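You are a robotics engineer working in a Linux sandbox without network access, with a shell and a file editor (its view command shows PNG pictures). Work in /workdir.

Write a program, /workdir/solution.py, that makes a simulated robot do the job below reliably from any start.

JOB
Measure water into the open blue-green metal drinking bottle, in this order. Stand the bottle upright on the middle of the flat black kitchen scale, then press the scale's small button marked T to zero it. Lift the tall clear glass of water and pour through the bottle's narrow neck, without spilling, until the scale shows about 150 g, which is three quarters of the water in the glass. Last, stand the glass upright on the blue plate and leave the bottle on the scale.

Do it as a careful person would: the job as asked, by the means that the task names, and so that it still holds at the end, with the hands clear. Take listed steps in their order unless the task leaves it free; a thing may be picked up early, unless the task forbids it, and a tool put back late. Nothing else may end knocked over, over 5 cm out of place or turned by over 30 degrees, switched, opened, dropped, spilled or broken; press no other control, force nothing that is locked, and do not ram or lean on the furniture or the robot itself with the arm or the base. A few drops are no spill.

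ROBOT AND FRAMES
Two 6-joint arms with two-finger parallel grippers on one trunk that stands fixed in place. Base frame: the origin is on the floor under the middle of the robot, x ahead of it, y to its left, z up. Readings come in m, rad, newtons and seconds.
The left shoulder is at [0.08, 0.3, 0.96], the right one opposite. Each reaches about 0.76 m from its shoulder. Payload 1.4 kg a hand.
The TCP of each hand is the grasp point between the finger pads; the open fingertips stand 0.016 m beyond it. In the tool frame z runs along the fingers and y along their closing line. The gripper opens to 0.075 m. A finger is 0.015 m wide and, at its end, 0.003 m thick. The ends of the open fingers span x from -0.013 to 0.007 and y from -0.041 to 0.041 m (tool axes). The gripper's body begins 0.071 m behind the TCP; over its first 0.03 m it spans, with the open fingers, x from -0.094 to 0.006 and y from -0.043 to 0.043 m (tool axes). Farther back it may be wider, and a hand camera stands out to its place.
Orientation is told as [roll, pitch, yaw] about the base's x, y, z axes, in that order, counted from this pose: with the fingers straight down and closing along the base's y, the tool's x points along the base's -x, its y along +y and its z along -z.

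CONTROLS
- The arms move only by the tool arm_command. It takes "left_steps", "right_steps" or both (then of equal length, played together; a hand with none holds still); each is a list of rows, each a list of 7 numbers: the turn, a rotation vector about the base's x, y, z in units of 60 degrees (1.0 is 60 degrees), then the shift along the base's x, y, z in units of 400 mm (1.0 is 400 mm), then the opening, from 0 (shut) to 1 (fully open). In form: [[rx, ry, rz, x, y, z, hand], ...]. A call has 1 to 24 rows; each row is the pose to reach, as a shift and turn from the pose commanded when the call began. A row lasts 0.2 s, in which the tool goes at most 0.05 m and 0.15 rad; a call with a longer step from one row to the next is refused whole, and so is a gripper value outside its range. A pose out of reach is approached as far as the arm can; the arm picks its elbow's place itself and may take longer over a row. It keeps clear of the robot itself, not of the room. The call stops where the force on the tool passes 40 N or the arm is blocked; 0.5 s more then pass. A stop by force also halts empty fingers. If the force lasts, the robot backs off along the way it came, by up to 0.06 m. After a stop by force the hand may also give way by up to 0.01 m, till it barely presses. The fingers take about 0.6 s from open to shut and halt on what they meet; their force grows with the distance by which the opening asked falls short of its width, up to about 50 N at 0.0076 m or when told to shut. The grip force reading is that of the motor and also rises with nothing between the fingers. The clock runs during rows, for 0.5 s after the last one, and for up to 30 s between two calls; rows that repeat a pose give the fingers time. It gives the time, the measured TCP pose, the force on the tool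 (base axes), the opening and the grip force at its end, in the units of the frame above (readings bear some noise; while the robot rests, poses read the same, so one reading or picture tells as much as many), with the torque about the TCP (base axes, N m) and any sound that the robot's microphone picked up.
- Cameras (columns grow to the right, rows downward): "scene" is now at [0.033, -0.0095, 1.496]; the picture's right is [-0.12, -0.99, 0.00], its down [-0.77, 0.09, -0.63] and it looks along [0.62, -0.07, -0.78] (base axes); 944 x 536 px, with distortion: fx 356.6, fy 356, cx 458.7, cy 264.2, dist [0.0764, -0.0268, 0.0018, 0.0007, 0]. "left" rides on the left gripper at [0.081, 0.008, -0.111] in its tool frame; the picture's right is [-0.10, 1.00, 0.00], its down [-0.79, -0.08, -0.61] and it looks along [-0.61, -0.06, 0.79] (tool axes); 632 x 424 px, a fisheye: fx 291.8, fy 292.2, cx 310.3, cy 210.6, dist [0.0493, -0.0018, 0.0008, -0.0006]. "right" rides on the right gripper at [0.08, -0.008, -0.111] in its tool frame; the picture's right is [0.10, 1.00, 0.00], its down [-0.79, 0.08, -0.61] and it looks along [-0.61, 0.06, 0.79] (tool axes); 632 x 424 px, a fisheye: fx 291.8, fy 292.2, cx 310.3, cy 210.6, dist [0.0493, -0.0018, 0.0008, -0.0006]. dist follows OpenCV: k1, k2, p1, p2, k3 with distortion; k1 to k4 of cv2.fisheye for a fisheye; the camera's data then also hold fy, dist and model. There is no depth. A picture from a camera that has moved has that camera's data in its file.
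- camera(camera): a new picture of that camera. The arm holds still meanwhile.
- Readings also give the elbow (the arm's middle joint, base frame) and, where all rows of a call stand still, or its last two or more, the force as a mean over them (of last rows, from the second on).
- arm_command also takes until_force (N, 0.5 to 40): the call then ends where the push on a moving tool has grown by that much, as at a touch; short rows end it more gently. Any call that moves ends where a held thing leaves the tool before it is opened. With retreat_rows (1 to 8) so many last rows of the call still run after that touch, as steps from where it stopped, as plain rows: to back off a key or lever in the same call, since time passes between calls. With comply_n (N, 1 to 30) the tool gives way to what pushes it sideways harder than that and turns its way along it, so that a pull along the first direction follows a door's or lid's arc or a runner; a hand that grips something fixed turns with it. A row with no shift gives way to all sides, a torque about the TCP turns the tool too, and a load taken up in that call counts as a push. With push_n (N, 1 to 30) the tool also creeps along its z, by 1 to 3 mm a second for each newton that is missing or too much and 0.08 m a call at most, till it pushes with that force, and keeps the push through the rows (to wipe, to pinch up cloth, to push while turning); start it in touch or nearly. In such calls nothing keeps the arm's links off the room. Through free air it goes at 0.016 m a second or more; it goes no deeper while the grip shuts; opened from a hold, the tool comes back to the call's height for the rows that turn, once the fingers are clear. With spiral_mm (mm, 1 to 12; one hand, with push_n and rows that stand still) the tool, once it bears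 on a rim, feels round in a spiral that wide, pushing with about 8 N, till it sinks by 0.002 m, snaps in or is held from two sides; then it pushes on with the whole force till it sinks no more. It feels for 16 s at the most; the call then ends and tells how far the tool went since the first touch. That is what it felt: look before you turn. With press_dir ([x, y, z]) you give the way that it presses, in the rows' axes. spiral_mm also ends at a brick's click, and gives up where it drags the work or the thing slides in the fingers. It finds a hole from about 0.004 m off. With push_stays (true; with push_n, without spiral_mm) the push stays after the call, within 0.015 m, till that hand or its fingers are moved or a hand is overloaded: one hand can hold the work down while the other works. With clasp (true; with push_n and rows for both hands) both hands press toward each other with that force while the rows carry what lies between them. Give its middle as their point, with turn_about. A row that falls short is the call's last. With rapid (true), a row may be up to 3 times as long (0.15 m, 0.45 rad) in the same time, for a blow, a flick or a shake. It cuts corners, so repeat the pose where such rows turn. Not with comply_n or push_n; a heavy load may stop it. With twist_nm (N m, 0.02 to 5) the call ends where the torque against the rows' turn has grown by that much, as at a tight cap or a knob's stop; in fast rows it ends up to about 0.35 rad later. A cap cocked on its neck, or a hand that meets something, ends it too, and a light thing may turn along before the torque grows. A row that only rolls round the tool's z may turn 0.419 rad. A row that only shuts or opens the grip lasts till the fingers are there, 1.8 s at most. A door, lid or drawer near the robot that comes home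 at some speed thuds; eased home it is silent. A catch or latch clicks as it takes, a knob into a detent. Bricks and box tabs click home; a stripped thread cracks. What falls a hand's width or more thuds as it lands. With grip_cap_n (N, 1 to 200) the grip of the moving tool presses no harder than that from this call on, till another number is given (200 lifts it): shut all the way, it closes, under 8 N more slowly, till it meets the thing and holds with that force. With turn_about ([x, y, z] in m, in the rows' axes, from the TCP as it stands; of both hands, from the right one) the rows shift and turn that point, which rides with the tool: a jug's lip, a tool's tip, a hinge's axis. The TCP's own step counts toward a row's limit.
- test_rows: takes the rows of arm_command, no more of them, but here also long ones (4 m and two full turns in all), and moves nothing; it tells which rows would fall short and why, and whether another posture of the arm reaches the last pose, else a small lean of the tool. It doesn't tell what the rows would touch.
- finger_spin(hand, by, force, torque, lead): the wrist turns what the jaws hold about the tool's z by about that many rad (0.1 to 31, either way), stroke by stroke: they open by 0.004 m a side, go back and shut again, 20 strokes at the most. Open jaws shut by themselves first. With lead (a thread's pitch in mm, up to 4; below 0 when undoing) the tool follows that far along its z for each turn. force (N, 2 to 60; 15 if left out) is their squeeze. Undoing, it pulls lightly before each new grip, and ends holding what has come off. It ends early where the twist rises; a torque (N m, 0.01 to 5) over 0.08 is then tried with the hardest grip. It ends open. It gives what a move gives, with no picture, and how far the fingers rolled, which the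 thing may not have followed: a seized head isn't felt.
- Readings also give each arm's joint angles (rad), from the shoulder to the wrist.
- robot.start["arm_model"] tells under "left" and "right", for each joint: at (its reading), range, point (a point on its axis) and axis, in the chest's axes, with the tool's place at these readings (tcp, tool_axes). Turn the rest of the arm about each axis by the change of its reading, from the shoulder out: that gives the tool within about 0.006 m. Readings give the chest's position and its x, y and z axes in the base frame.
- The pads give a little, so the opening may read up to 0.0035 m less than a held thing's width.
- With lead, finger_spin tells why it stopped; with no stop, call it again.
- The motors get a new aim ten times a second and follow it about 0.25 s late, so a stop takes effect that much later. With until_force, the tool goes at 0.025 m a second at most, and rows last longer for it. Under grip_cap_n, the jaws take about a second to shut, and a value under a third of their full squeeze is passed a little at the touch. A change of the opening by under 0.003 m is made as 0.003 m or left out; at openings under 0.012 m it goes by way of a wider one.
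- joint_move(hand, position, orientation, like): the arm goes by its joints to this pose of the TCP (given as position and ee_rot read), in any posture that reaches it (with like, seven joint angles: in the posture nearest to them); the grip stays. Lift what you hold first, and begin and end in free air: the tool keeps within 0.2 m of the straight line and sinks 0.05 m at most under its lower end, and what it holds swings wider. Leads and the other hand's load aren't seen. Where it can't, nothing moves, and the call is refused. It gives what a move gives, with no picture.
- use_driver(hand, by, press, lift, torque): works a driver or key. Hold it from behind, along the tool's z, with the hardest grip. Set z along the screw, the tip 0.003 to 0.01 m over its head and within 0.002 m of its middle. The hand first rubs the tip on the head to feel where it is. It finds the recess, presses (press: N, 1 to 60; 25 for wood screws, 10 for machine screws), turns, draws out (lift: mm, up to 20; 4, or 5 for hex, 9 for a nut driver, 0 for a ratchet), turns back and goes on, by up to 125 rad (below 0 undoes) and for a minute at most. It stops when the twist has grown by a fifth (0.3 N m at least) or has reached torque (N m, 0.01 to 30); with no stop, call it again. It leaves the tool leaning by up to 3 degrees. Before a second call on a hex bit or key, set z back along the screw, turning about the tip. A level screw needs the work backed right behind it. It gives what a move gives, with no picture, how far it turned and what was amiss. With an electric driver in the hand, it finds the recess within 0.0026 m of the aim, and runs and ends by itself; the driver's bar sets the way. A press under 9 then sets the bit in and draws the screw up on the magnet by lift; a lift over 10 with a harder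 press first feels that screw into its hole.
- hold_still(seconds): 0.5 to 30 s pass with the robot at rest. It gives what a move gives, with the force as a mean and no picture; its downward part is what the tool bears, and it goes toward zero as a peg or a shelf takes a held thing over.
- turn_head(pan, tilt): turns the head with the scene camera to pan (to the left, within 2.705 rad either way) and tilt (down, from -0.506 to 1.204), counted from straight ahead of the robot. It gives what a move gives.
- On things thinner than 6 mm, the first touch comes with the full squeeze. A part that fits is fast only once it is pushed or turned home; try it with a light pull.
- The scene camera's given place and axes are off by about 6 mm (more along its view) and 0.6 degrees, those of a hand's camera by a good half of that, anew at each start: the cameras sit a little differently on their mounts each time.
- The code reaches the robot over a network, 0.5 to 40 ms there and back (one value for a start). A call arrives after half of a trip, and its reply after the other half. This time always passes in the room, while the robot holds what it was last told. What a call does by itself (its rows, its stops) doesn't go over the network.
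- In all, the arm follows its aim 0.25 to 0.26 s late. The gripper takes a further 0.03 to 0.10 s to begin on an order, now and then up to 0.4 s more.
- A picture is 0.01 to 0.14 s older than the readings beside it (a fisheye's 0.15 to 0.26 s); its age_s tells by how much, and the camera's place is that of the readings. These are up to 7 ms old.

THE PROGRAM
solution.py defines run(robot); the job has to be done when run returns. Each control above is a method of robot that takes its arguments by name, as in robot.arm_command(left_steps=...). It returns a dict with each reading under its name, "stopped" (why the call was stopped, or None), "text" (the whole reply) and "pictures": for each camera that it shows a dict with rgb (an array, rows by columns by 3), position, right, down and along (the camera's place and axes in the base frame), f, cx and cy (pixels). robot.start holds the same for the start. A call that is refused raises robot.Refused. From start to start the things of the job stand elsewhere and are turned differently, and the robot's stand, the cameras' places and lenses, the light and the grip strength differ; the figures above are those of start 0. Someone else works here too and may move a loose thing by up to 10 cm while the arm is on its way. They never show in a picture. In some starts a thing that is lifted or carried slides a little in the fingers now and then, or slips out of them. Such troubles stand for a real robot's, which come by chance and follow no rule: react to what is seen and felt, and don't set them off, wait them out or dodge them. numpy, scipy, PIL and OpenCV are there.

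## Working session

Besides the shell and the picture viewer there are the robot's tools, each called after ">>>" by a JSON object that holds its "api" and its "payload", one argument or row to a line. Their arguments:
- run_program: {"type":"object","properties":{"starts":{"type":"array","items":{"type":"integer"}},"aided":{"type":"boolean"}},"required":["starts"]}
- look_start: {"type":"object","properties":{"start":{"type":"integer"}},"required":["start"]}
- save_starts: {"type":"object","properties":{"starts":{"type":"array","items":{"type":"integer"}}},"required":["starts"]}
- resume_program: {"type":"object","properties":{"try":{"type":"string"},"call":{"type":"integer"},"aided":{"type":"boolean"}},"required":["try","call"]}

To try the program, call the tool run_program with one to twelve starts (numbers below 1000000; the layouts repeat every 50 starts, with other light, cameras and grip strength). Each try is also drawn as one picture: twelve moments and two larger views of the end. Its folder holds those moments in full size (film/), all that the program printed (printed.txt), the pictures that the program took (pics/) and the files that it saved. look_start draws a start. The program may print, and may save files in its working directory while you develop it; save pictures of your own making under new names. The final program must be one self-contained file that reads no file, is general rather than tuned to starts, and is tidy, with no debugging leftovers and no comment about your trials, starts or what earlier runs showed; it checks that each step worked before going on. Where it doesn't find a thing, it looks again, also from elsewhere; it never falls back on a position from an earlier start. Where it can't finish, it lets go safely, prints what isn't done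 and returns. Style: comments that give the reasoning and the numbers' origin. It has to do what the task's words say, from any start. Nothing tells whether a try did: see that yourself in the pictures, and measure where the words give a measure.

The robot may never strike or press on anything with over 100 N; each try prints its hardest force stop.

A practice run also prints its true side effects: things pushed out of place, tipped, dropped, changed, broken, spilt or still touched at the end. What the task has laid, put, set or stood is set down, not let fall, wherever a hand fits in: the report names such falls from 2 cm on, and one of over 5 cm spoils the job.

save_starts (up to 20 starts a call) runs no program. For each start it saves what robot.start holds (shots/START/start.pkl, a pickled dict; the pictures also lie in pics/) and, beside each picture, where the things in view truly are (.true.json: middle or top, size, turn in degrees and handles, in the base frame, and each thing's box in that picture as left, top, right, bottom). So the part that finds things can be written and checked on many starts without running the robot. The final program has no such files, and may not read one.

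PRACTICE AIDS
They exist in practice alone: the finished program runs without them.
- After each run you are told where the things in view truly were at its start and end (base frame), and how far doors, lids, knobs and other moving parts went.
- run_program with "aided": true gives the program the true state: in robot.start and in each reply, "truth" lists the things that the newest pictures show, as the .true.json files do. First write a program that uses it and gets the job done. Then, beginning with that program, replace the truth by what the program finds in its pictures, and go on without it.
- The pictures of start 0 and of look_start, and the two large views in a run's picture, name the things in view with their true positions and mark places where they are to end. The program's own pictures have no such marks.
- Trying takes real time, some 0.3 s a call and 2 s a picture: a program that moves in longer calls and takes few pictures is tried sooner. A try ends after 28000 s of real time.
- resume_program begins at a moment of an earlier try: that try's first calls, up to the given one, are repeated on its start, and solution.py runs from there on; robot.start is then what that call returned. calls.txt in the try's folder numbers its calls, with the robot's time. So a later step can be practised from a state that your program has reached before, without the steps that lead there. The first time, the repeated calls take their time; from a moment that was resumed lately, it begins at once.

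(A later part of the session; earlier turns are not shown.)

View /workdir/pics/m.png

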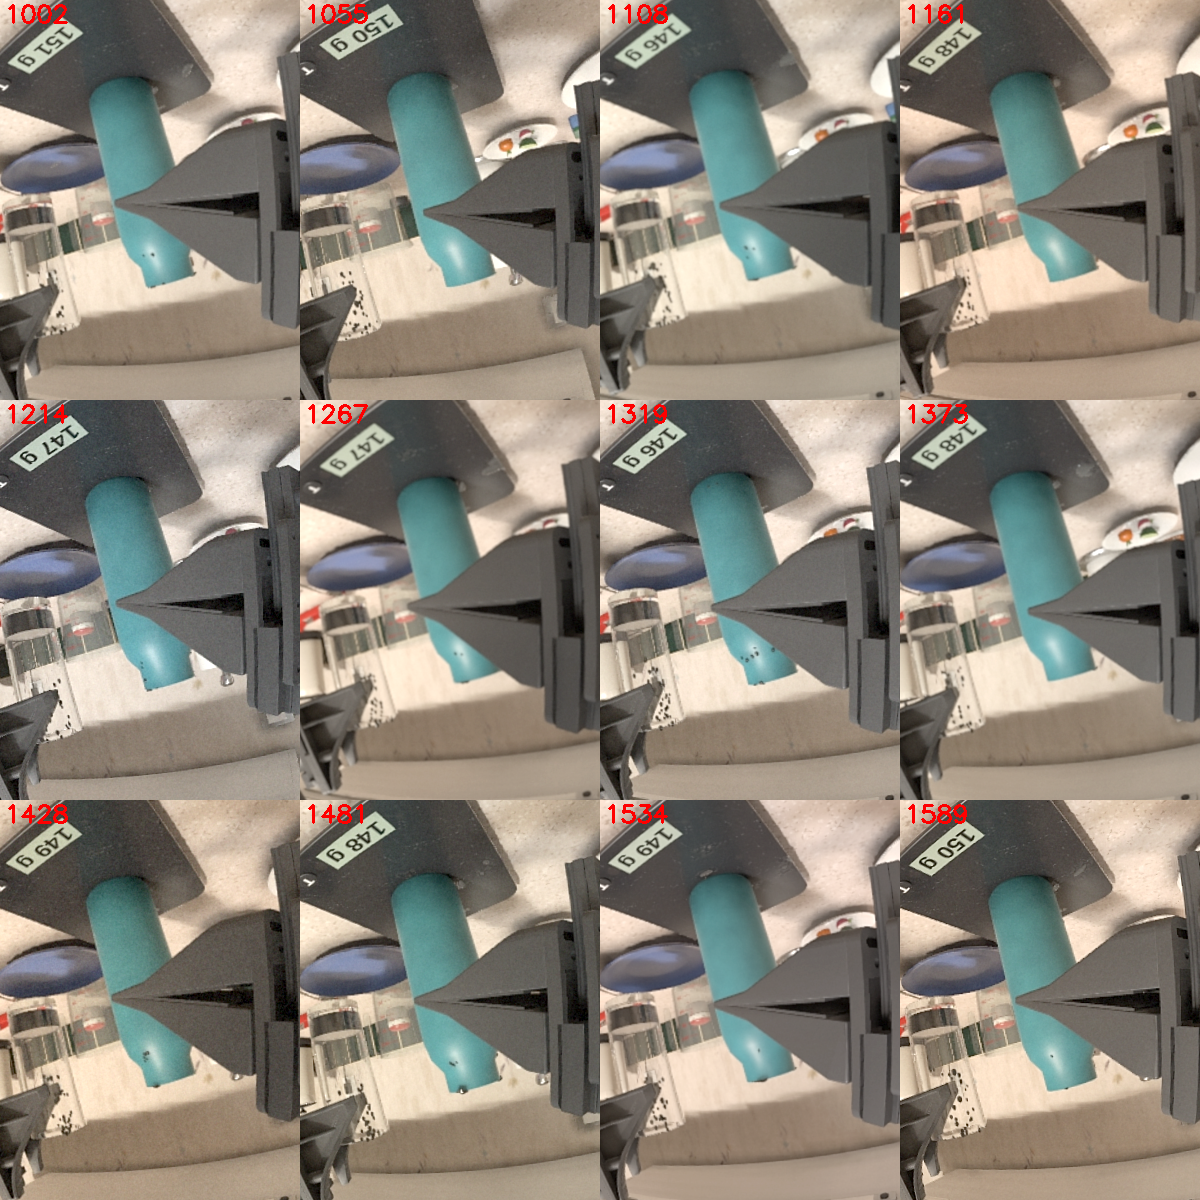

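View /workdir/runs/032_start1589/film.png

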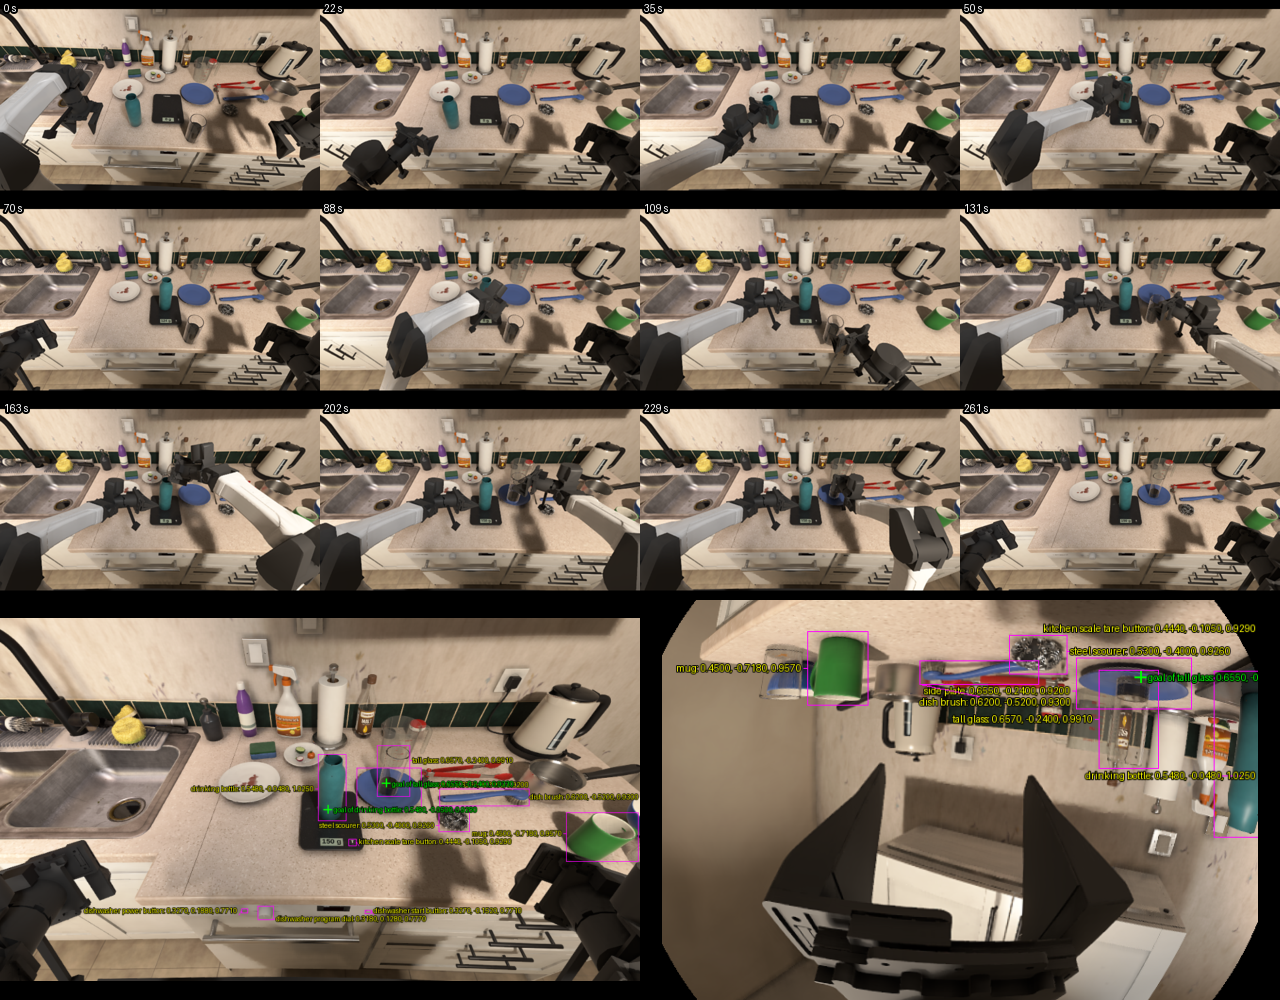

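>>> {"api": "run_program", "payload": {
  "starts": [40,41,42,43,44,45,46,47,48,49]
}}

```text
start 40: the program ran to its end; ended at 258 s after 289 calls; force stops 0; side effects: none; picture: runs/033_start40/film.png
truly, at the start (base frame, m): drinking bottle middle [0.486, 0.262, 1.007], turned -168.0 degrees; kitchen scale pan top [0.598, 0.0, 0.928], turned -90.0 degrees; kitchen scale tare button middle [0.494, -0.055, 0.929], slid to -0.0 (shut 0.0, open 0.002); tall glass middle [0.556, -0.162, 0.985], turned 0.0 degrees; side plate middle [0.705, -0.19, 0.92], turned -90.0 degrees; dishwasher start button middle [0.377, -0.102, 0.771], slid to -0.0 (shut 0.0, open 0.002); steel scourer middle [0.58, -0.35, 0.926]; dishwasher power button middle [0.377, 0.238, 0.771], slid to -0.0 (shut 0.0, open 0.002); dishwasher program dial middle [0.368, 0.178, 0.777], turned to 0.0 degrees (shut 0.0, open 240.0); kitchen scale middle [0.58, 0.0, 0.919], turned -90.0 degrees; teaspoon middle [0.7, -0.32, 0.917], turned -5.0 degrees; top drawer middle [0.586, -0.56, 0.778], slid to 0.0 (shut 0.0, open 0.475); dish brush middle [0.67, -0.47, 0.93], turned -90.0 degrees
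truly, at the end (base frame, m): drinking bottle middle [0.593, 0.002, 1.025], turned 168.0 degrees; kitchen scale pan top [0.598, 0.0, 0.928], turned -90.0 degrees; kitchen scale tare button middle [0.494, -0.055, 0.929], slid to -0.0 (shut 0.0, open 0.002); tall glass middle [0.704, -0.191, 0.991], turned -14.0 degrees; side plate middle [0.705, -0.19, 0.92], turned -90.0 degrees; dishwasher power button middle [0.377, 0.238, 0.771], slid to -0.0 (shut 0.0, open 0.002); steel scourer middle [0.58, -0.35, 0.926]; dishwasher program dial middle [0.368, 0.178, 0.777], turned to 0.0 degrees (shut 0.0, open 240.0); mug middle [0.5, -0.668, 0.957], turned -90.0 degrees
truly, parts that move: kitchen scale tare button slides from 0 (shut) to 2 (open) mm: -0 at the start, -0 to 2 on the way, -0 at the end; dishwasher start button slides from 0 (shut) to 2 (open) mm: -0 at the start, -0 to -0 on the way, -0 at the end; dishwasher power button slides from 0 (shut) to 2 (open) mm: -0 at the start, -0 to -0 on the way, -0 at the end; dishwasher program dial turns from 0 (shut) to 240 (open) degrees: 0 at the start, 0 to 0 on the way, 0 at the end; top drawer slides from 0 (shut) to 475 (open) mm: 0 at the start, 0 to 0 on the way, 0 at the end; wall cupboard light button slides from 0 (shut) to 2 (open) mm: -0 at the start, -0 to -0 on the way, -0 at the end
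Done. The scale showed 146 g.

start 41: the program ran to its end; ended at 264 s after 306 calls; force stops 0; side effects: none; picture: runs/033_start41/film.png
truly, at the start (base frame, m): drinking bottle middle [0.536, 0.249, 1.007], turned -128.0 degrees; kitchen scale pan top [0.598, -0.05, 0.928], turned -90.0 degrees; kitchen scale tare button middle [0.494, -0.105, 0.929], slid to -0.0 (shut 0.0, open 0.002); tall glass middle [0.468, -0.229, 0.985], turned -91.0 degrees; side plate middle [0.705, -0.24, 0.92], turned -90.0 degrees; dishwasher power button middle [0.377, 0.188, 0.771], slid to -0.0 (shut 0.0, open 0.002); dishwasher program dial middle [0.368, 0.128, 0.777], turned to 0.0 degrees (shut 0.0, open 240.0); dishwasher start button middle [0.377, -0.152, 0.771], slid to -0.0 (shut 0.0, open 0.002); steel scourer middle [0.58, -0.4, 0.926]; top drawer middle [0.586, -0.61, 0.778], slid to 0.0 (shut 0.0, open 0.475); mug middle [0.5, -0.718, 0.957], turned -90.0 degrees; dish brush middle [0.67, -0.52, 0.93], turned -90.0 degrees; teaspoon middle [0.7, -0.37, 0.917], turned -5.0 degrees; kitchen scale middle [0.58, -0.05, 0.919], turned -90.0 degrees; side plate middle [0.735, 0.21, 0.92], turned -90.0 degrees
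truly, at the end (base frame, m): drinking bottle middle [0.596, -0.052, 1.025], turned -161.0 degrees; kitchen scale pan top [0.598, -0.05, 0.928], turned -90.0 degrees; kitchen scale tare button middle [0.494, -0.105, 0.929], slid to -0.0 (shut 0.0, open 0.002); tall glass middle [0.712, -0.24, 0.991], turned -98.0 degrees; side plate middle [0.705, -0.24, 0.92], turned -90.0 degrees; steel scourer middle [0.58, -0.4, 0.926]; dishwasher power button middle [0.377, 0.188, 0.771], slid to -0.0 (shut 0.0, open 0.002); dishwasher program dial middle [0.368, 0.128, 0.777], turned to 0.0 degrees (shut 0.0, open 240.0); dishwasher start button middle [0.377, -0.152, 0.771], slid to -0.0 (shut 0.0, open 0.002); mug middle [0.5, -0.718, 0.957], turned -90.0 degrees
truly, parts that move: kitchen scale tare button slides from 0 (shut) to 2 (open) mm: -0 at the start, -0 to 2 on the way, -0 at the end; dishwasher power button slides from 0 (shut) to 2 (open) mm: -0 at the start, -0 to -0 on the way, -0 at the end; dishwasher program dial turns from 0 (shut) to 240 (open) degrees: 0 at the start, 0 to 0 on the way, 0 at the end; dishwasher start button slides from 0 (shut) to 2 (open) mm: -0 at the start, -0 to -0 on the way, -0 at the end; top drawer slides from 0 (shut) to 475 (open) mm: 0 at the start, 0 to 0 on the way, 0 at the end; wall cupboard light button slides from 0 (shut) to 2 (open) mm: -0 at the start, -0 to -0 on the way, -0 at the end
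Done. The scale showed 153 g.

start 42: the program ran to its end; ended at 251 s after 305 calls; force stops 0; side effects: none; picture: runs/033_start42/film.png
truly, at the start (base frame, m): drinking bottle middle [0.517, 0.194, 1.007], turned 88.0 degrees; kitchen scale pan top [0.548, 0.0, 0.928], turned -90.0 degrees; kitchen scale tare button middle [0.444, -0.055, 0.929], slid to -0.0 (shut 0.0, open 0.002); tall glass middle [0.398, -0.228, 0.985], turned 144.0 degrees; side plate middle [0.655, -0.19, 0.92], turned -90.0 degrees; dishwasher power button middle [0.327, 0.238, 0.771], slid to -0.0 (shut 0.0, open 0.002); dishwasher program dial middle [0.318, 0.178, 0.777], turned to 0.0 degrees (shut 0.0, open 240.0); mug middle [0.45, -0.668, 0.957], turned -90.0 degrees; steel scourer middle [0.53, -0.35, 0.926]; tumbler middle [0.41, -0.77, 0.956], turned -90.0 degrees; kitchen scale middle [0.53, 0.0, 0.919], turned -90.0 degrees; dish brush middle [0.62, -0.47, 0.93], turned -90.0 degrees; side plate middle [0.685, 0.26, 0.92], turned -90.0 degrees; top drawer middle [0.536, -0.56, 0.778], slid to 0.0 (shut 0.0, open 0.475)
truly, at the end (base frame, m): drinking bottle middle [0.551, 0.002, 1.025], turned 70.0 degrees; kitchen scale pan top [0.548, 0.0, 0.928], turned -90.0 degrees; kitchen scale tare button middle [0.444, -0.055, 0.929], slid to -0.0 (shut 0.0, open 0.002); tall glass middle [0.66, -0.188, 0.991], turned 141.0 degrees; side plate middle [0.655, -0.19, 0.92], turned -90.0 degrees; steel scourer middle [0.53, -0.35, 0.926]; dishwasher power button middle [0.327, 0.238, 0.771], slid to -0.0 (shut 0.0, open 0.002); mug middle [0.45, -0.668, 0.957], turned -90.0 degrees; dishwasher program dial middle [0.318, 0.178, 0.777], turned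 to 0.0 degrees (shut 0.0, open 240.0); dish brush middle [0.62, -0.47, 0.93], turned -90.0 degrees; tumbler middle [0.41, -0.77, 0.956], turned -90.0 degrees; dishwasher start button middle [0.327, -0.102, 0.771], slid to -0.0 (shut 0.0, open 0.002)
truly, parts that move: kitchen scale tare button slides from 0 (shut) to 2 (open) mm: -0 at the start, -0 to 2 on the way, -0 at the end; dishwasher power button slides from 0 (shut) to 2 (open) mm: -0 at the start, -0 to -0 on the way, -0 at the end; dishwasher program dial turns from 0 (shut) to 240 (open) degrees: 0 at the start, 0 to 0 on the way, 0 at the end; top drawer slides from 0 (shut) to 475 (open) mm: 0 at the start, 0 to 0 on the way, 0 at the end; dishwasher start button slides from 0 (shut) to 2 (open) mm: -0 at the start, -0 to -0 on the way, -0 at the end; wall cupboard light button slides from 0 (shut) to 2 (open) mm: -0 at the start, -0 to -0 on the way, -0 at the end
Done. The scale showed 148 g.

start 43: the program ran to its end; ended at 269 s after 308 calls; force stops 0; side effects: none; picture: runs/033_start43/film.png
truly, at the start (base frame, m): drinking bottle middle [0.509, 0.219, 1.007], turned -163.0 degrees; kitchen scale pan top [0.598, -0.05, 0.928], turned -90.0 degrees; kitchen scale tare button middle [0.494, -0.105, 0.929], slid to -0.0 (shut 0.0, open 0.002); tall glass middle [0.539, -0.199, 0.985], turned -14.0 degrees; side plate middle [0.705, -0.24, 0.92], turned -90.0 degrees; dishwasher power button middle [0.377, 0.188, 0.771], slid to -0.0 (shut 0.0, open 0.002); dishwasher start button middle [0.377, -0.152, 0.771], slid to -0.0 (shut 0.0, open 0.002); dishwasher program dial middle [0.368, 0.128, 0.777], turned to 0.0 degrees (shut 0.0, open 240.0); steel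 scourer middle [0.58, -0.4, 0.926]; kitchen scale middle [0.58, -0.05, 0.919], turned -90.0 degrees; side plate middle [0.735, 0.21, 0.92], turned -90.0 degrees; teaspoon middle [0.7, -0.37, 0.917], turned -5.0 degrees
truly, at the end (base frame, m): drinking bottle middle [0.598, -0.049, 1.025], turned 174.0 degrees; kitchen scale pan top [0.598, -0.05, 0.928], turned -90.0 degrees; kitchen scale tare button middle [0.494, -0.105, 0.929], slid to -0.0 (shut 0.0, open 0.002); tall glass middle [0.707, -0.24, 0.991], turned -21.0 degrees; side plate middle [0.705, -0.24, 0.92], turned -90.0 degrees; steel scourer middle [0.58, -0.4, 0.926]; dishwasher power button middle [0.377, 0.188, 0.771], slid to -0.0 (shut 0.0, open 0.002); dishwasher program dial middle [0.368, 0.128, 0.777], turned to 0.0 degrees (shut 0.0, open 240.0); dishwasher start button middle [0.377, -0.152, 0.771], slid to -0.0 (shut 0.0, open 0.002); mug middle [0.5, -0.718, 0.957], turned -90.0 degrees
truly, parts that move: kitchen scale tare button slides from 0 (shut) to 2 (open) mm: -0 at the start, -0 to 0.5 on the way, -0 at the end; dishwasher power button slides from 0 (shut) to 2 (open) mm: -0 at the start, -0 to -0 on the way, -0 at the end; dishwasher start button slides from 0 (shut) to 2 (open) mm: -0 at the start, -0 to -0 on the way, -0 at the end; dishwasher program dial turns from 0 (shut) to 240 (open) degrees: 0 at the start, 0 to 0 on the way, 0 at the end; wall cupboard light button slides from 0 (shut) to 2 (open) mm: -0 at the start, -0 to -0 on the way, -0 at the end
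Done. The scale showed 149 g.

start 44: the program ran to its end; ended at 268 s after 305 calls; force stops 0; side effects: none; picture: runs/033_start44/film.png
truly, at the start (base frame, m): drinking bottle middle [0.474, 0.112, 1.007], turned 59.0 degrees; kitchen scale pan top [0.598, -0.05, 0.928], turned -90.0 degrees; kitchen scale tare button middle [0.494, -0.105, 0.929], slid to -0.0 (shut 0.0, open 0.002); tall glass middle [0.525, -0.292, 0.985], turned 129.0 degrees; side plate middle [0.705, -0.24, 0.92], turned -90.0 degrees; dishwasher power button middle [0.377, 0.188, 0.771], slid to -0.0 (shut 0.0, open 0.002); dishwasher start button middle [0.377, -0.152, 0.771], slid to -0.0 (shut 0.0, open 0.002); dishwasher program dial middle [0.368, 0.128, 0.777], turned to 0.0 degrees (shut 0.0, open 240.0); steel scourer middle [0.58, -0.4, 0.926]; kitchen scale middle [0.58, -0.05, 0.919], turned -90.0 degrees; side plate middle [0.735, 0.21, 0.92], turned -90.0 degrees; teaspoon middle [0.7, -0.37, 0.917], turned -5.0 degrees
truly, at the end (base frame, m): drinking bottle middle [0.599, -0.051, 1.025], turned 50.0 degrees; kitchen scale pan top [0.598, -0.05, 0.928], turned -90.0 degrees; kitchen scale tare button middle [0.494, -0.105, 0.929], slid to -0.0 (shut 0.0, open 0.002); tall glass middle [0.706, -0.242, 0.991], turned 134.0 degrees; side plate middle [0.705, -0.24, 0.92], turned -90.0 degrees; steel scourer middle [0.58, -0.4, 0.926]; dishwasher power button middle [0.377, 0.188, 0.771], slid to -0.0 (shut 0.0, open 0.002); dishwasher program dial middle [0.368, 0.128, 0.777], turned to 0.0 degrees (shut 0.0, open 240.0); mug middle [0.5, -0.718, 0.957], turned -90.0 degrees; dishwasher start button middle [0.377, -0.152, 0.771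], slid to -0.0 (shut 0.0, open 0.002)
truly, parts that move: kitchen scale tare button slides from 0 (shut) to 2 (open) mm: -0 at the start, -0 to 1 on the way, -0 at the end; dishwasher power button slides from 0 (shut) to 2 (open) mm: -0 at the start, -0 to -0 on the way, -0 at the end; dishwasher start button slides from 0 (shut) to 2 (open) mm: -0 at the start, -0 to -0 on the way, -0 at the end; dishwasher program dial turns from 0 (shut) to 240 (open) degrees: 0 at the start, 0 to 0 on the way, 0 at the end; top drawer slides from 0 (shut) to 475 (open) mm: 0 at the start, 0 to 0 on the way, 0 at the end; wall cupboard light button slides from 0 (shut) to 2 (open) mm: -0 at the start, -0 to -0 on the way, -0 at the end
Done. The scale showed 148 g.

start 45: the program ran to its end; ended at 266 s after 308 calls; force stops 0; side effects: none; picture: runs/033_start45/film.png
truly, at the start (base frame, m): drinking bottle middle [0.555, 0.152, 1.007], turned 108.0 degrees; kitchen scale pan top [0.598, 0.0, 0.928], turned -90.0 degrees; kitchen scale tare button middle [0.494, -0.055, 0.929], slid to -0.0 (shut 0.0, open 0.002); tall glass middle [0.447, -0.208, 0.985], turned -122.0 degrees; side plate middle [0.705, -0.19, 0.92], turned -90.0 degrees; dishwasher power button middle [0.377, 0.238, 0.771], slid to -0.0 (shut 0.0, open 0.002); dishwasher program dial middle [0.368, 0.178, 0.777], turned to 0.0 degrees (shut 0.0, open 240.0); steel scourer middle [0.58, -0.35, 0.926]; dishwasher start button middle [0.377, -0.102, 0.771], slid to -0.0 (shut 0.0, open 0.002); mug middle [0.5, -0.668, 0.957], turned -90.0 degrees; top drawer middle [0.586, -0.56, 0.778], slid to 0.0 (shut 0.0, open 0.475); kitchen scale middle [0.58, 0.0, 0.919], turned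 -90.0 degrees; dish brush middle [0.67, -0.47, 0.93], turned -90.0 degrees; second drawer middle [0.586, -0.56, 0.634], slid to 0.0 (shut 0.0, open 0.475); teaspoon middle [0.7, -0.32, 0.917], turned -5.0 degrees; tumbler middle [0.46, -0.77, 0.956], turned -90.0 degrees
truly, at the end (base frame, m): drinking bottle middle [0.601, 0.004, 1.025], turned 96.0 degrees; kitchen scale pan top [0.598, 0.0, 0.928], turned -90.0 degrees; kitchen scale tare button middle [0.494, -0.055, 0.929], slid to -0.0 (shut 0.0, open 0.002); tall glass middle [0.709, -0.187, 0.991], turned -125.0 degrees; side plate middle [0.705, -0.19, 0.92], turned -90.0 degrees; dishwasher power button middle [0.377, 0.238, 0.771], slid to -0.0 (shut 0.0, open 0.002); steel scourer middle [0.58, -0.35, 0.926]; dishwasher program dial middle [0.368, 0.178, 0.777], turned to 0.0 degrees (shut 0.0, open 240.0); mug middle [0.5, -0.668, 0.957], turned -90.0 degrees; dishwasher start button middle [0.377, -0.102, 0.771], slid to -0.0 (shut 0.0, open 0.002); tumbler middle [0.46, -0.77, 0.956], turned -90.0 degrees
truly, parts that move: kitchen scale tare button slides from 0 (shut) to 2 (open) mm: -0 at the start, -0 to 1.8 on the way, -0 at the end; dishwasher power button slides from 0 (shut) to 2 (open) mm: -0 at the start, -0 to -0 on the way, -0 at the end; dishwasher program dial turns from 0 (shut) to 240 (open) degrees: 0 at the start, 0 to 0 on the way, 0 at the end; dishwasher start button slides from 0 (shut) to 2 (open) mm: -0 at the start, -0 to -0 on the way, -0 at the end; top drawer slides from 0 (shut) to 475 (open) mm: 0 at the start, 0 to 0 on the way, 0 at the end; second drawer slides from 0 (shut) to 475 (open) mm: 0 at the start, 0 to 0 on the way, 0 at the end; wall cupboard light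 button slides from 0 (shut) to 2 (open) mm: -0 at the start, -0 to -0 on the way, -0 at the end
Done. The scale showed 150 g.

start 46: the program ran to its end; ended at 244 s after 286 calls; force stops 0; side effects: none; picture: runs/033_start46/film.png
truly, at the start (base frame, m): drinking bottle middle [0.527, 0.222, 1.007], turned 143.0 degrees; kitchen scale pan top [0.598, 0.05, 0.928], turned -90.0 degrees; kitchen scale tare button middle [0.494, -0.005, 0.929], slid to -0.0 (shut 0.0, open 0.002); tall glass middle [0.521, -0.09, 0.985], turned -114.0 degrees; side plate middle [0.705, -0.14, 0.92], turned -90.0 degrees; dishwasher power button middle [0.377, 0.288, 0.771], slid to -0.0 (shut 0.0, open 0.002); dishwasher program dial middle [0.368, 0.228, 0.777], turned to 0.0 degrees (shut 0.0, open 240.0); dishwasher start button middle [0.377, -0.052, 0.771], slid to -0.0 (shut 0.0, open 0.002); steel scourer middle [0.58, -0.3, 0.926]; kitchen scale middle [0.58, 0.05, 0.919], turned -90.0 degrees; top drawer middle [0.586, -0.51, 0.778], slid to 0.0 (shut 0.0, open 0.475); mug middle [0.5, -0.618, 0.957], turned -90.0 degrees; dish brush middle [0.67, -0.42, 0.93], turned -90.0 degrees; teaspoon middle [0.7, -0.27, 0.917], turned -5.0 degrees; side plate middle [0.735, 0.31, 0.92], turned -90.0 degrees
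truly, at the end (base frame, m): drinking bottle middle [0.606, 0.048, 1.025], turned 128.0 degrees; kitchen scale pan top [0.598, 0.05, 0.928], turned -90.0 degrees; kitchen scale tare button middle [0.494, -0.005, 0.929], slid to -0.0 (shut 0.0, open 0.002); tall glass middle [0.709, -0.141, 0.991], turned -124.0 degrees; side plate middle [0.705, -0.14, 0.92], turned -90.0 degrees; dishwasher power button middle [0.377, 0.288, 0.771], slid to -0.0 (shut 0.0, open 0.002); mug middle [0.5, -0.618, 0.957], turned -90.0 degrees; dishwasher program dial middle [0.368, 0.228, 0.777], turned to 0.0 degrees (shut 0.0, open 240.0); steel scourer middle [0.58, -0.3, 0.926]; tumbler middle [0.46, -0.72, 0.956], turned -90.0 degrees; dish brush middle [0.67, -0.42, 0.93], turned -90.0 degrees
truly, parts that move: kitchen scale tare button slides from 0 (shut) to 2 (open) mm: -0 at the start, -0 to 1 on the way, -0 at the end; dishwasher power button slides from 0 (shut) to 2 (open) mm: -0 at the start, -0 to -0 on the way, -0 at the end; dishwasher program dial turns from 0 (shut) to 240 (open) degrees: 0 at the start, 0 to 0 on the way, 0 at the end; dishwasher start button slides from 0 (shut) to 2 (open) mm: -0 at the start, -0 to -0 on the way, -0 at the end; top drawer slides from 0 (shut) to 475 (open) mm: 0 at the start, 0 to 0 on the way, 0 at the end; wall cupboard light button slides from 0 (shut) to 2 (open) mm: -0 at the start, -0 to -0 on the way, -0 at the end
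Done. The scale showed 150 g.

start 47: the program ran to its end; ended at 249 s after 278 calls; force stops 0; side effects: none; picture: runs/033_start47/film.png
truly, at the start (base frame, m): drinking bottle middle [0.584, 0.234, 1.007], turned 61.0 degrees; kitchen scale pan top [0.698, -0.05, 0.928], turned -90.0 degrees; kitchen scale tare button middle [0.594, -0.105, 0.929], slid to -0.0 (shut 0.0, open 0.002); tall glass middle [0.542, -0.254, 0.985], turned 60.0 degrees; side plate middle [0.805, -0.24, 0.92], turned -90.0 degrees; dishwasher power button middle [0.477, 0.188, 0.771], slid to -0.0 (shut 0.0, open 0.002); dishwasher program dial middle [0.468, 0.128, 0.777], turned to 0.0 degrees (shut 0.0, open 240.0); dishwasher start button middle [0.477, -0.152, 0.771], slid to -0.0 (shut 0.0, open 0.002); steel scourer middle [0.68, -0.4, 0.926]; side plate middle [0.835, 0.21, 0.92], turned -90.0 degrees; kitchen scale middle [0.68, -0.05, 0.919], turned -90.0 degrees
truly, at the end (base frame, m): drinking bottle middle [0.685, -0.039, 1.025], turned 39.0 degrees; kitchen scale pan top [0.698, -0.05, 0.928], turned -90.0 degrees; kitchen scale tare button middle [0.594, -0.105, 0.929], slid to -0.0 (shut 0.0, open 0.002); tall glass middle [0.801, -0.238, 0.991], turned 60.0 degrees; side plate middle [0.805, -0.24, 0.92], turned -90.0 degrees; dishwasher power button middle [0.477, 0.188, 0.771], slid to -0.0 (shut 0.0, open 0.002)
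truly, parts that move: kitchen scale tare button slides from 0 (shut) to 2 (open) mm: -0 at the start, -0 to 1.1 on the way, -0 at the end; dishwasher power button slides from 0 (shut) to 2 (open) mm: -0 at the start, -0 to -0 on the way, -0 at the end; dishwasher program dial turns from 0 (shut) to 240 (open) degrees: 0 at the start, 0 to 0 on the way, 0 at the end; dishwasher start button slides from 0 (shut) to 2 (open) mm: -0 at the start, -0 to -0 on the way, -0 at the end; wall cupboard light button slides from 0 (shut) to 2 (open) mm: -0 at the start, -0 to -0 on the way, -0 at the end
Done. The scale showed 150 g.

start 48: the program ran to its end; ended at 243 s after 279 calls; force stops 0; side effects: none; picture: runs/033_start48/film.png
truly, at the start (base frame, m): drinking bottle middle [0.524, 0.195, 1.007], turned -119.0 degrees; kitchen scale pan top [0.598, 0.05, 0.928], turned -90.0 degrees; kitchen scale tare button middle [0.494, -0.005, 0.929], slid to -0.0 (shut 0.0, open 0.002); tall glass middle [0.473, -0.098, 0.985], turned 166.0 degrees; side plate middle [0.705, -0.14, 0.92], turned -90.0 degrees; dishwasher program dial middle [0.368, 0.228, 0.777], turned to 0.0 degrees (shut 0.0, open 240.0); dishwasher power button middle [0.377, 0.288, 0.771], slid to -0.0 (shut 0.0, open 0.002); dishwasher start button middle [0.377, -0.052, 0.771], slid to -0.0 (shut 0.0, open 0.002); steel scourer middle [0.58, -0.3, 0.926]; kitchen scale middle [0.58, 0.05, 0.919], turned -90.0 degrees; top drawer middle [0.586, -0.51, 0.778], slid to 0.0 (shut 0.0, open 0.475); mug middle [0.5, -0.618, 0.957], turned -90.0 degrees; dish brush middle [0.67, -0.42, 0.93], turned -90.0 degrees; teaspoon middle [0.7, -0.27, 0.917], turned -5.0 degrees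; dishwasher door middle [0.414, 0.188, 0.467], turned to -0.0 degrees (shut 0.0, open 88.0); side plate middle [0.735, 0.31, 0.92], turned -90.0 degrees
truly, at the end (base frame, m): drinking bottle middle [0.602, 0.053, 1.025], turned -130.0 degrees; kitchen scale pan top [0.598, 0.05, 0.928], turned -90.0 degrees; kitchen scale tare button middle [0.494, -0.005, 0.929], slid to -0.0 (shut 0.0, open 0.002); tall glass middle [0.705, -0.143, 0.991], turned 153.0 degrees; side plate middle [0.705, -0.14, 0.92], turned -90.0 degrees; dishwasher power button middle [0.377, 0.288, 0.771], slid to -0.0 (shut 0.0, open 0.002); mug middle [0.5, -0.618, 0.957], turned -90.0 degrees; dishwasher program dial middle [0.368, 0.228, 0.777], turned to 0.0 degrees (shut 0.0, open 240.0); steel scourer middle [0.58, -0.3, 0.926]; tumbler middle [0.46, -0.72, 0.956], turned -90.0 degrees
truly, parts that move: kitchen scale tare button slides from 0 (shut) to 2 (open) mm: -0 at the start, -0 to 1.4 on the way, -0 at the end; dishwasher program dial turns from 0 (shut) to 240 (open) degrees: 0 at the start, 0 to 0 on the way, 0 at the end; dishwasher power button slides from 0 (shut) to 2 (open) mm: -0 at the start, -0 to -0 on the way, -0 at the end; dishwasher start button slides from 0 (shut) to 2 (open) mm: -0 at the start, -0 to -0 on the way, -0 at the end; top drawer slides from 0 (shut) to 475 (open) mm: 0 at the start, 0 to 0 on the way, 0 at the end; dishwasher door turns from 0 (shut) to 88 (open) degrees: -0 at the start, -0 to -0 on the way, -0 at the end; wall cupboard light button slides from 0 (shut) to 2 (open) mm: -0 at the start, -0 to -0 on the way, -0 at the end
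Done. The scale showed 149 g.

start 49: the program ran to its end; ended at 260 s after 302 calls; force stops 0; side effects: none; picture: runs/033_start49/film.png
truly, at the start (base frame, m): drinking bottle middle [0.536, 0.227, 1.007], turned -144.0 degrees; kitchen scale pan top [0.698, 0.05, 0.928], turned -90.0 degrees; kitchen scale tare button middle [0.594, -0.005, 0.929], slid to -0.0 (shut 0.0, open 0.002); tall glass middle [0.631, -0.218, 0.985], turned 137.0 degrees; side plate middle [0.805, -0.14, 0.92], turned -90.0 degrees; dishwasher power button middle [0.477, 0.288, 0.771], slid to -0.0 (shut 0.0, open 0.002); dishwasher program dial middle [0.468, 0.228, 0.777], turned to 0.0 degrees (shut 0.0, open 240.0); dishwasher start button middle [0.477, -0.052, 0.771], slid to -0.0 (shut 0.0, open 0.002); steel scourer middle [0.68, -0.3, 0.926]; top drawer middle [0.686, -0.51, 0.778], slid to 0.0 (shut 0.0, open 0.475); mug middle [0.6, -0.618, 0.957], turned -90.0 degrees; kitchen scale middle [0.68, 0.05, 0.919], turned -90.0 degrees; dish brush middle [0.77, -0.42, 0.93], turned -90.0 degrees; teaspoon middle [0.8, -0.27, 0.917], turned -5.0 degrees; second drawer middle [0.686, -0.51, 0.634], slid to 0.0 (shut 0.0, open 0.475); side plate middle [0.835, 0.31, 0.92], turned -90.0 degrees
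truly, at the end (base frame, m): drinking bottle middle [0.68, 0.043, 1.025], turned -158.0 degrees; kitchen scale pan top [0.698, 0.05, 0.928], turned -90.0 degrees; kitchen scale tare button middle [0.594, -0.005, 0.929], slid to -0.0 (shut 0.0, open 0.002); tall glass middle [0.785, -0.143, 0.991], turned 140.0 degrees; side plate middle [0.805, -0.14, 0.92], turned -90.0 degrees; dishwasher power button middle [0.477, 0.288, 0.771], slid to -0.0 (shut 0.0, open 0.002); dishwasher program dial middle [0.468, 0.228, 0.777], turned to 0.0 degrees (shut 0.0, open 240.0); mug middle [0.6, -0.618, 0.957], turned -90.0 degrees
truly, parts that move: kitchen scale tare button slides from 0 (shut) to 2 (open) mm: -0 at the start, -0 to 1.5 on the way, -0 at the end; dishwasher power button slides from 0 (shut) to 2 (open) mm: -0 at the start, -0 to -0 on the way, -0 at the end; dishwasher program dial turns from 0 (shut) to 240 (open) degrees: 0 at the start, 0 to 0 on the way, 0 at the end; dishwasher start button slides from 0 (shut) to 2 (open) mm: -0 at the start, -0 to -0 on the way, -0 at the end; top drawer slides from 0 (shut) to 475 (open) mm: 0 at the start, 0 to 0 on the way, 0 at the end; second drawer slides from 0 (shut) to 475 (open) mm: 0 at the start, 0 to 0 on the way, 0 at the end; wall cupboard light button slides from 0 (shut) to 2 (open) mm: -0 at the start, -0 to -0 on the way, -0 at the end
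Done. The scale showed 148 g.
```

```bash
cd /workdir && cat > dev/ends.py <<'E'
import sys,glob,cv2,numpy as np
o=[]
def crop(f):
    im=cv2.rotate(cv2.imread(f),cv2.ROTATE_90_CLOCKWISE)
    return (np.clip(im/np.percentile(im,95),0,1)**.7*255).astype(np.uint8)[370:520,150:364].copy()
for d in sorted(glob.glob(f'/workdir/runs/{sys.argv[1]}_start*')):
    F=sorted(glob.glob(d+'/pics/*_left.png'));R=sorted(glob.glob(d+'/pics/*_right.png'))
    first=[f for f in F if f.split('/')[-1]<R[1].split('/')[-1]][-1]
    s=cv2.imread(sorted(glob.glob(d+'/pics/*_scene.png'))[-1])[110:330,370:620]
    s=cv2.resize(s,(214,188))
    im=np.vstack([crop(first)[60:],crop(F[-1]),s]);cv2.putText(im,d.split('start')[-1],(4,22),0,.8,(0,0,255),2);o.append(im)
n=5 if len(o)==10 else 6
while len(o)%n:o.append(o[0]*0)
cv2.imwrite('/workdir/pics/m.png',np.vstack([np.hstack(o[i:i+n]) for i in range(0,len(o),n)]))
E
python3 dev/ends.py 033; cmp solution.py final_032.py && echo same
```

```text
same
```

View /workdir/pics/m.png

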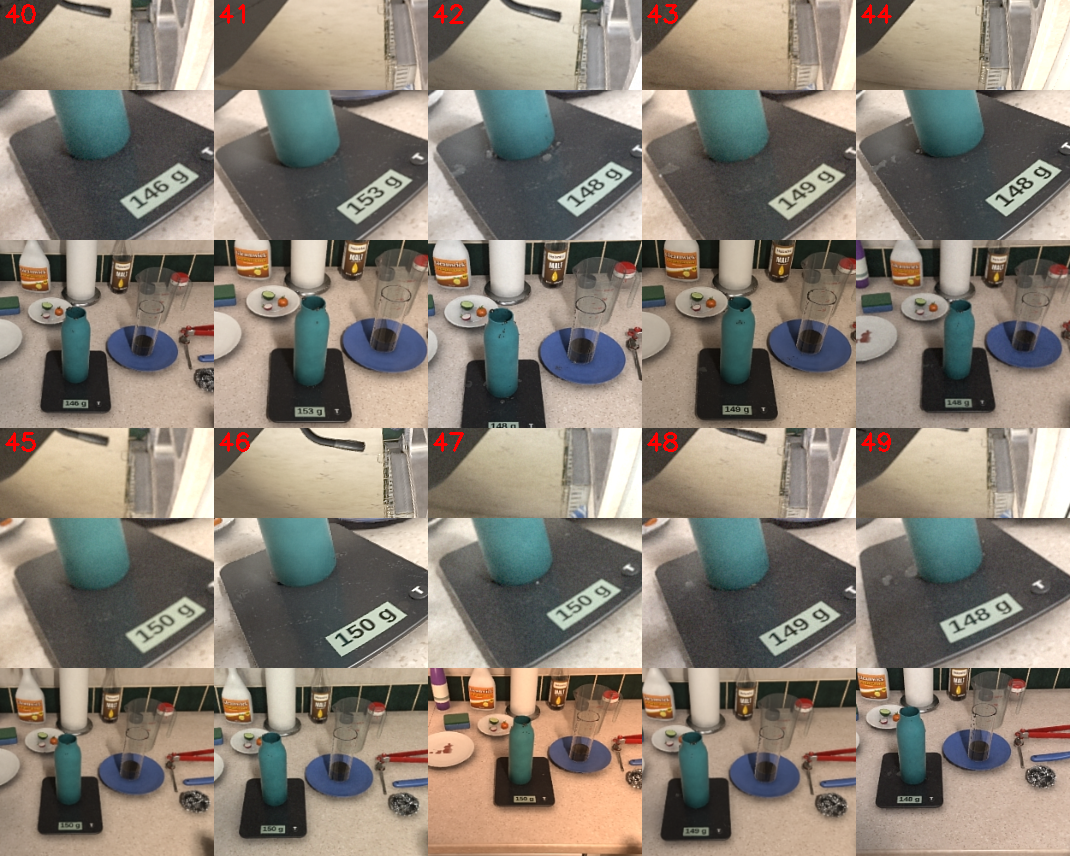

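```bash
cd /workdir && cmp solution.py final_032.py && echo same && wc -l solution.py && python3 -m py_compile solution.py && echo compiles; grep -n -i -E "open\(|truth|pickle|imwrite|\.save|np\.load|start [0-9]|trial|earlier run|debug" solution.py | head -20; ls
```

```text
same
1229 solution.py
compiles
__pycache__
build.py
dev
final_032.py
pics
runs
shots
solution.py
src
src_011
src_014
src_020
src_025
src_026
src_027
src_028
src_030
src_031
src_032
start0
tab.py
tab2.py
```

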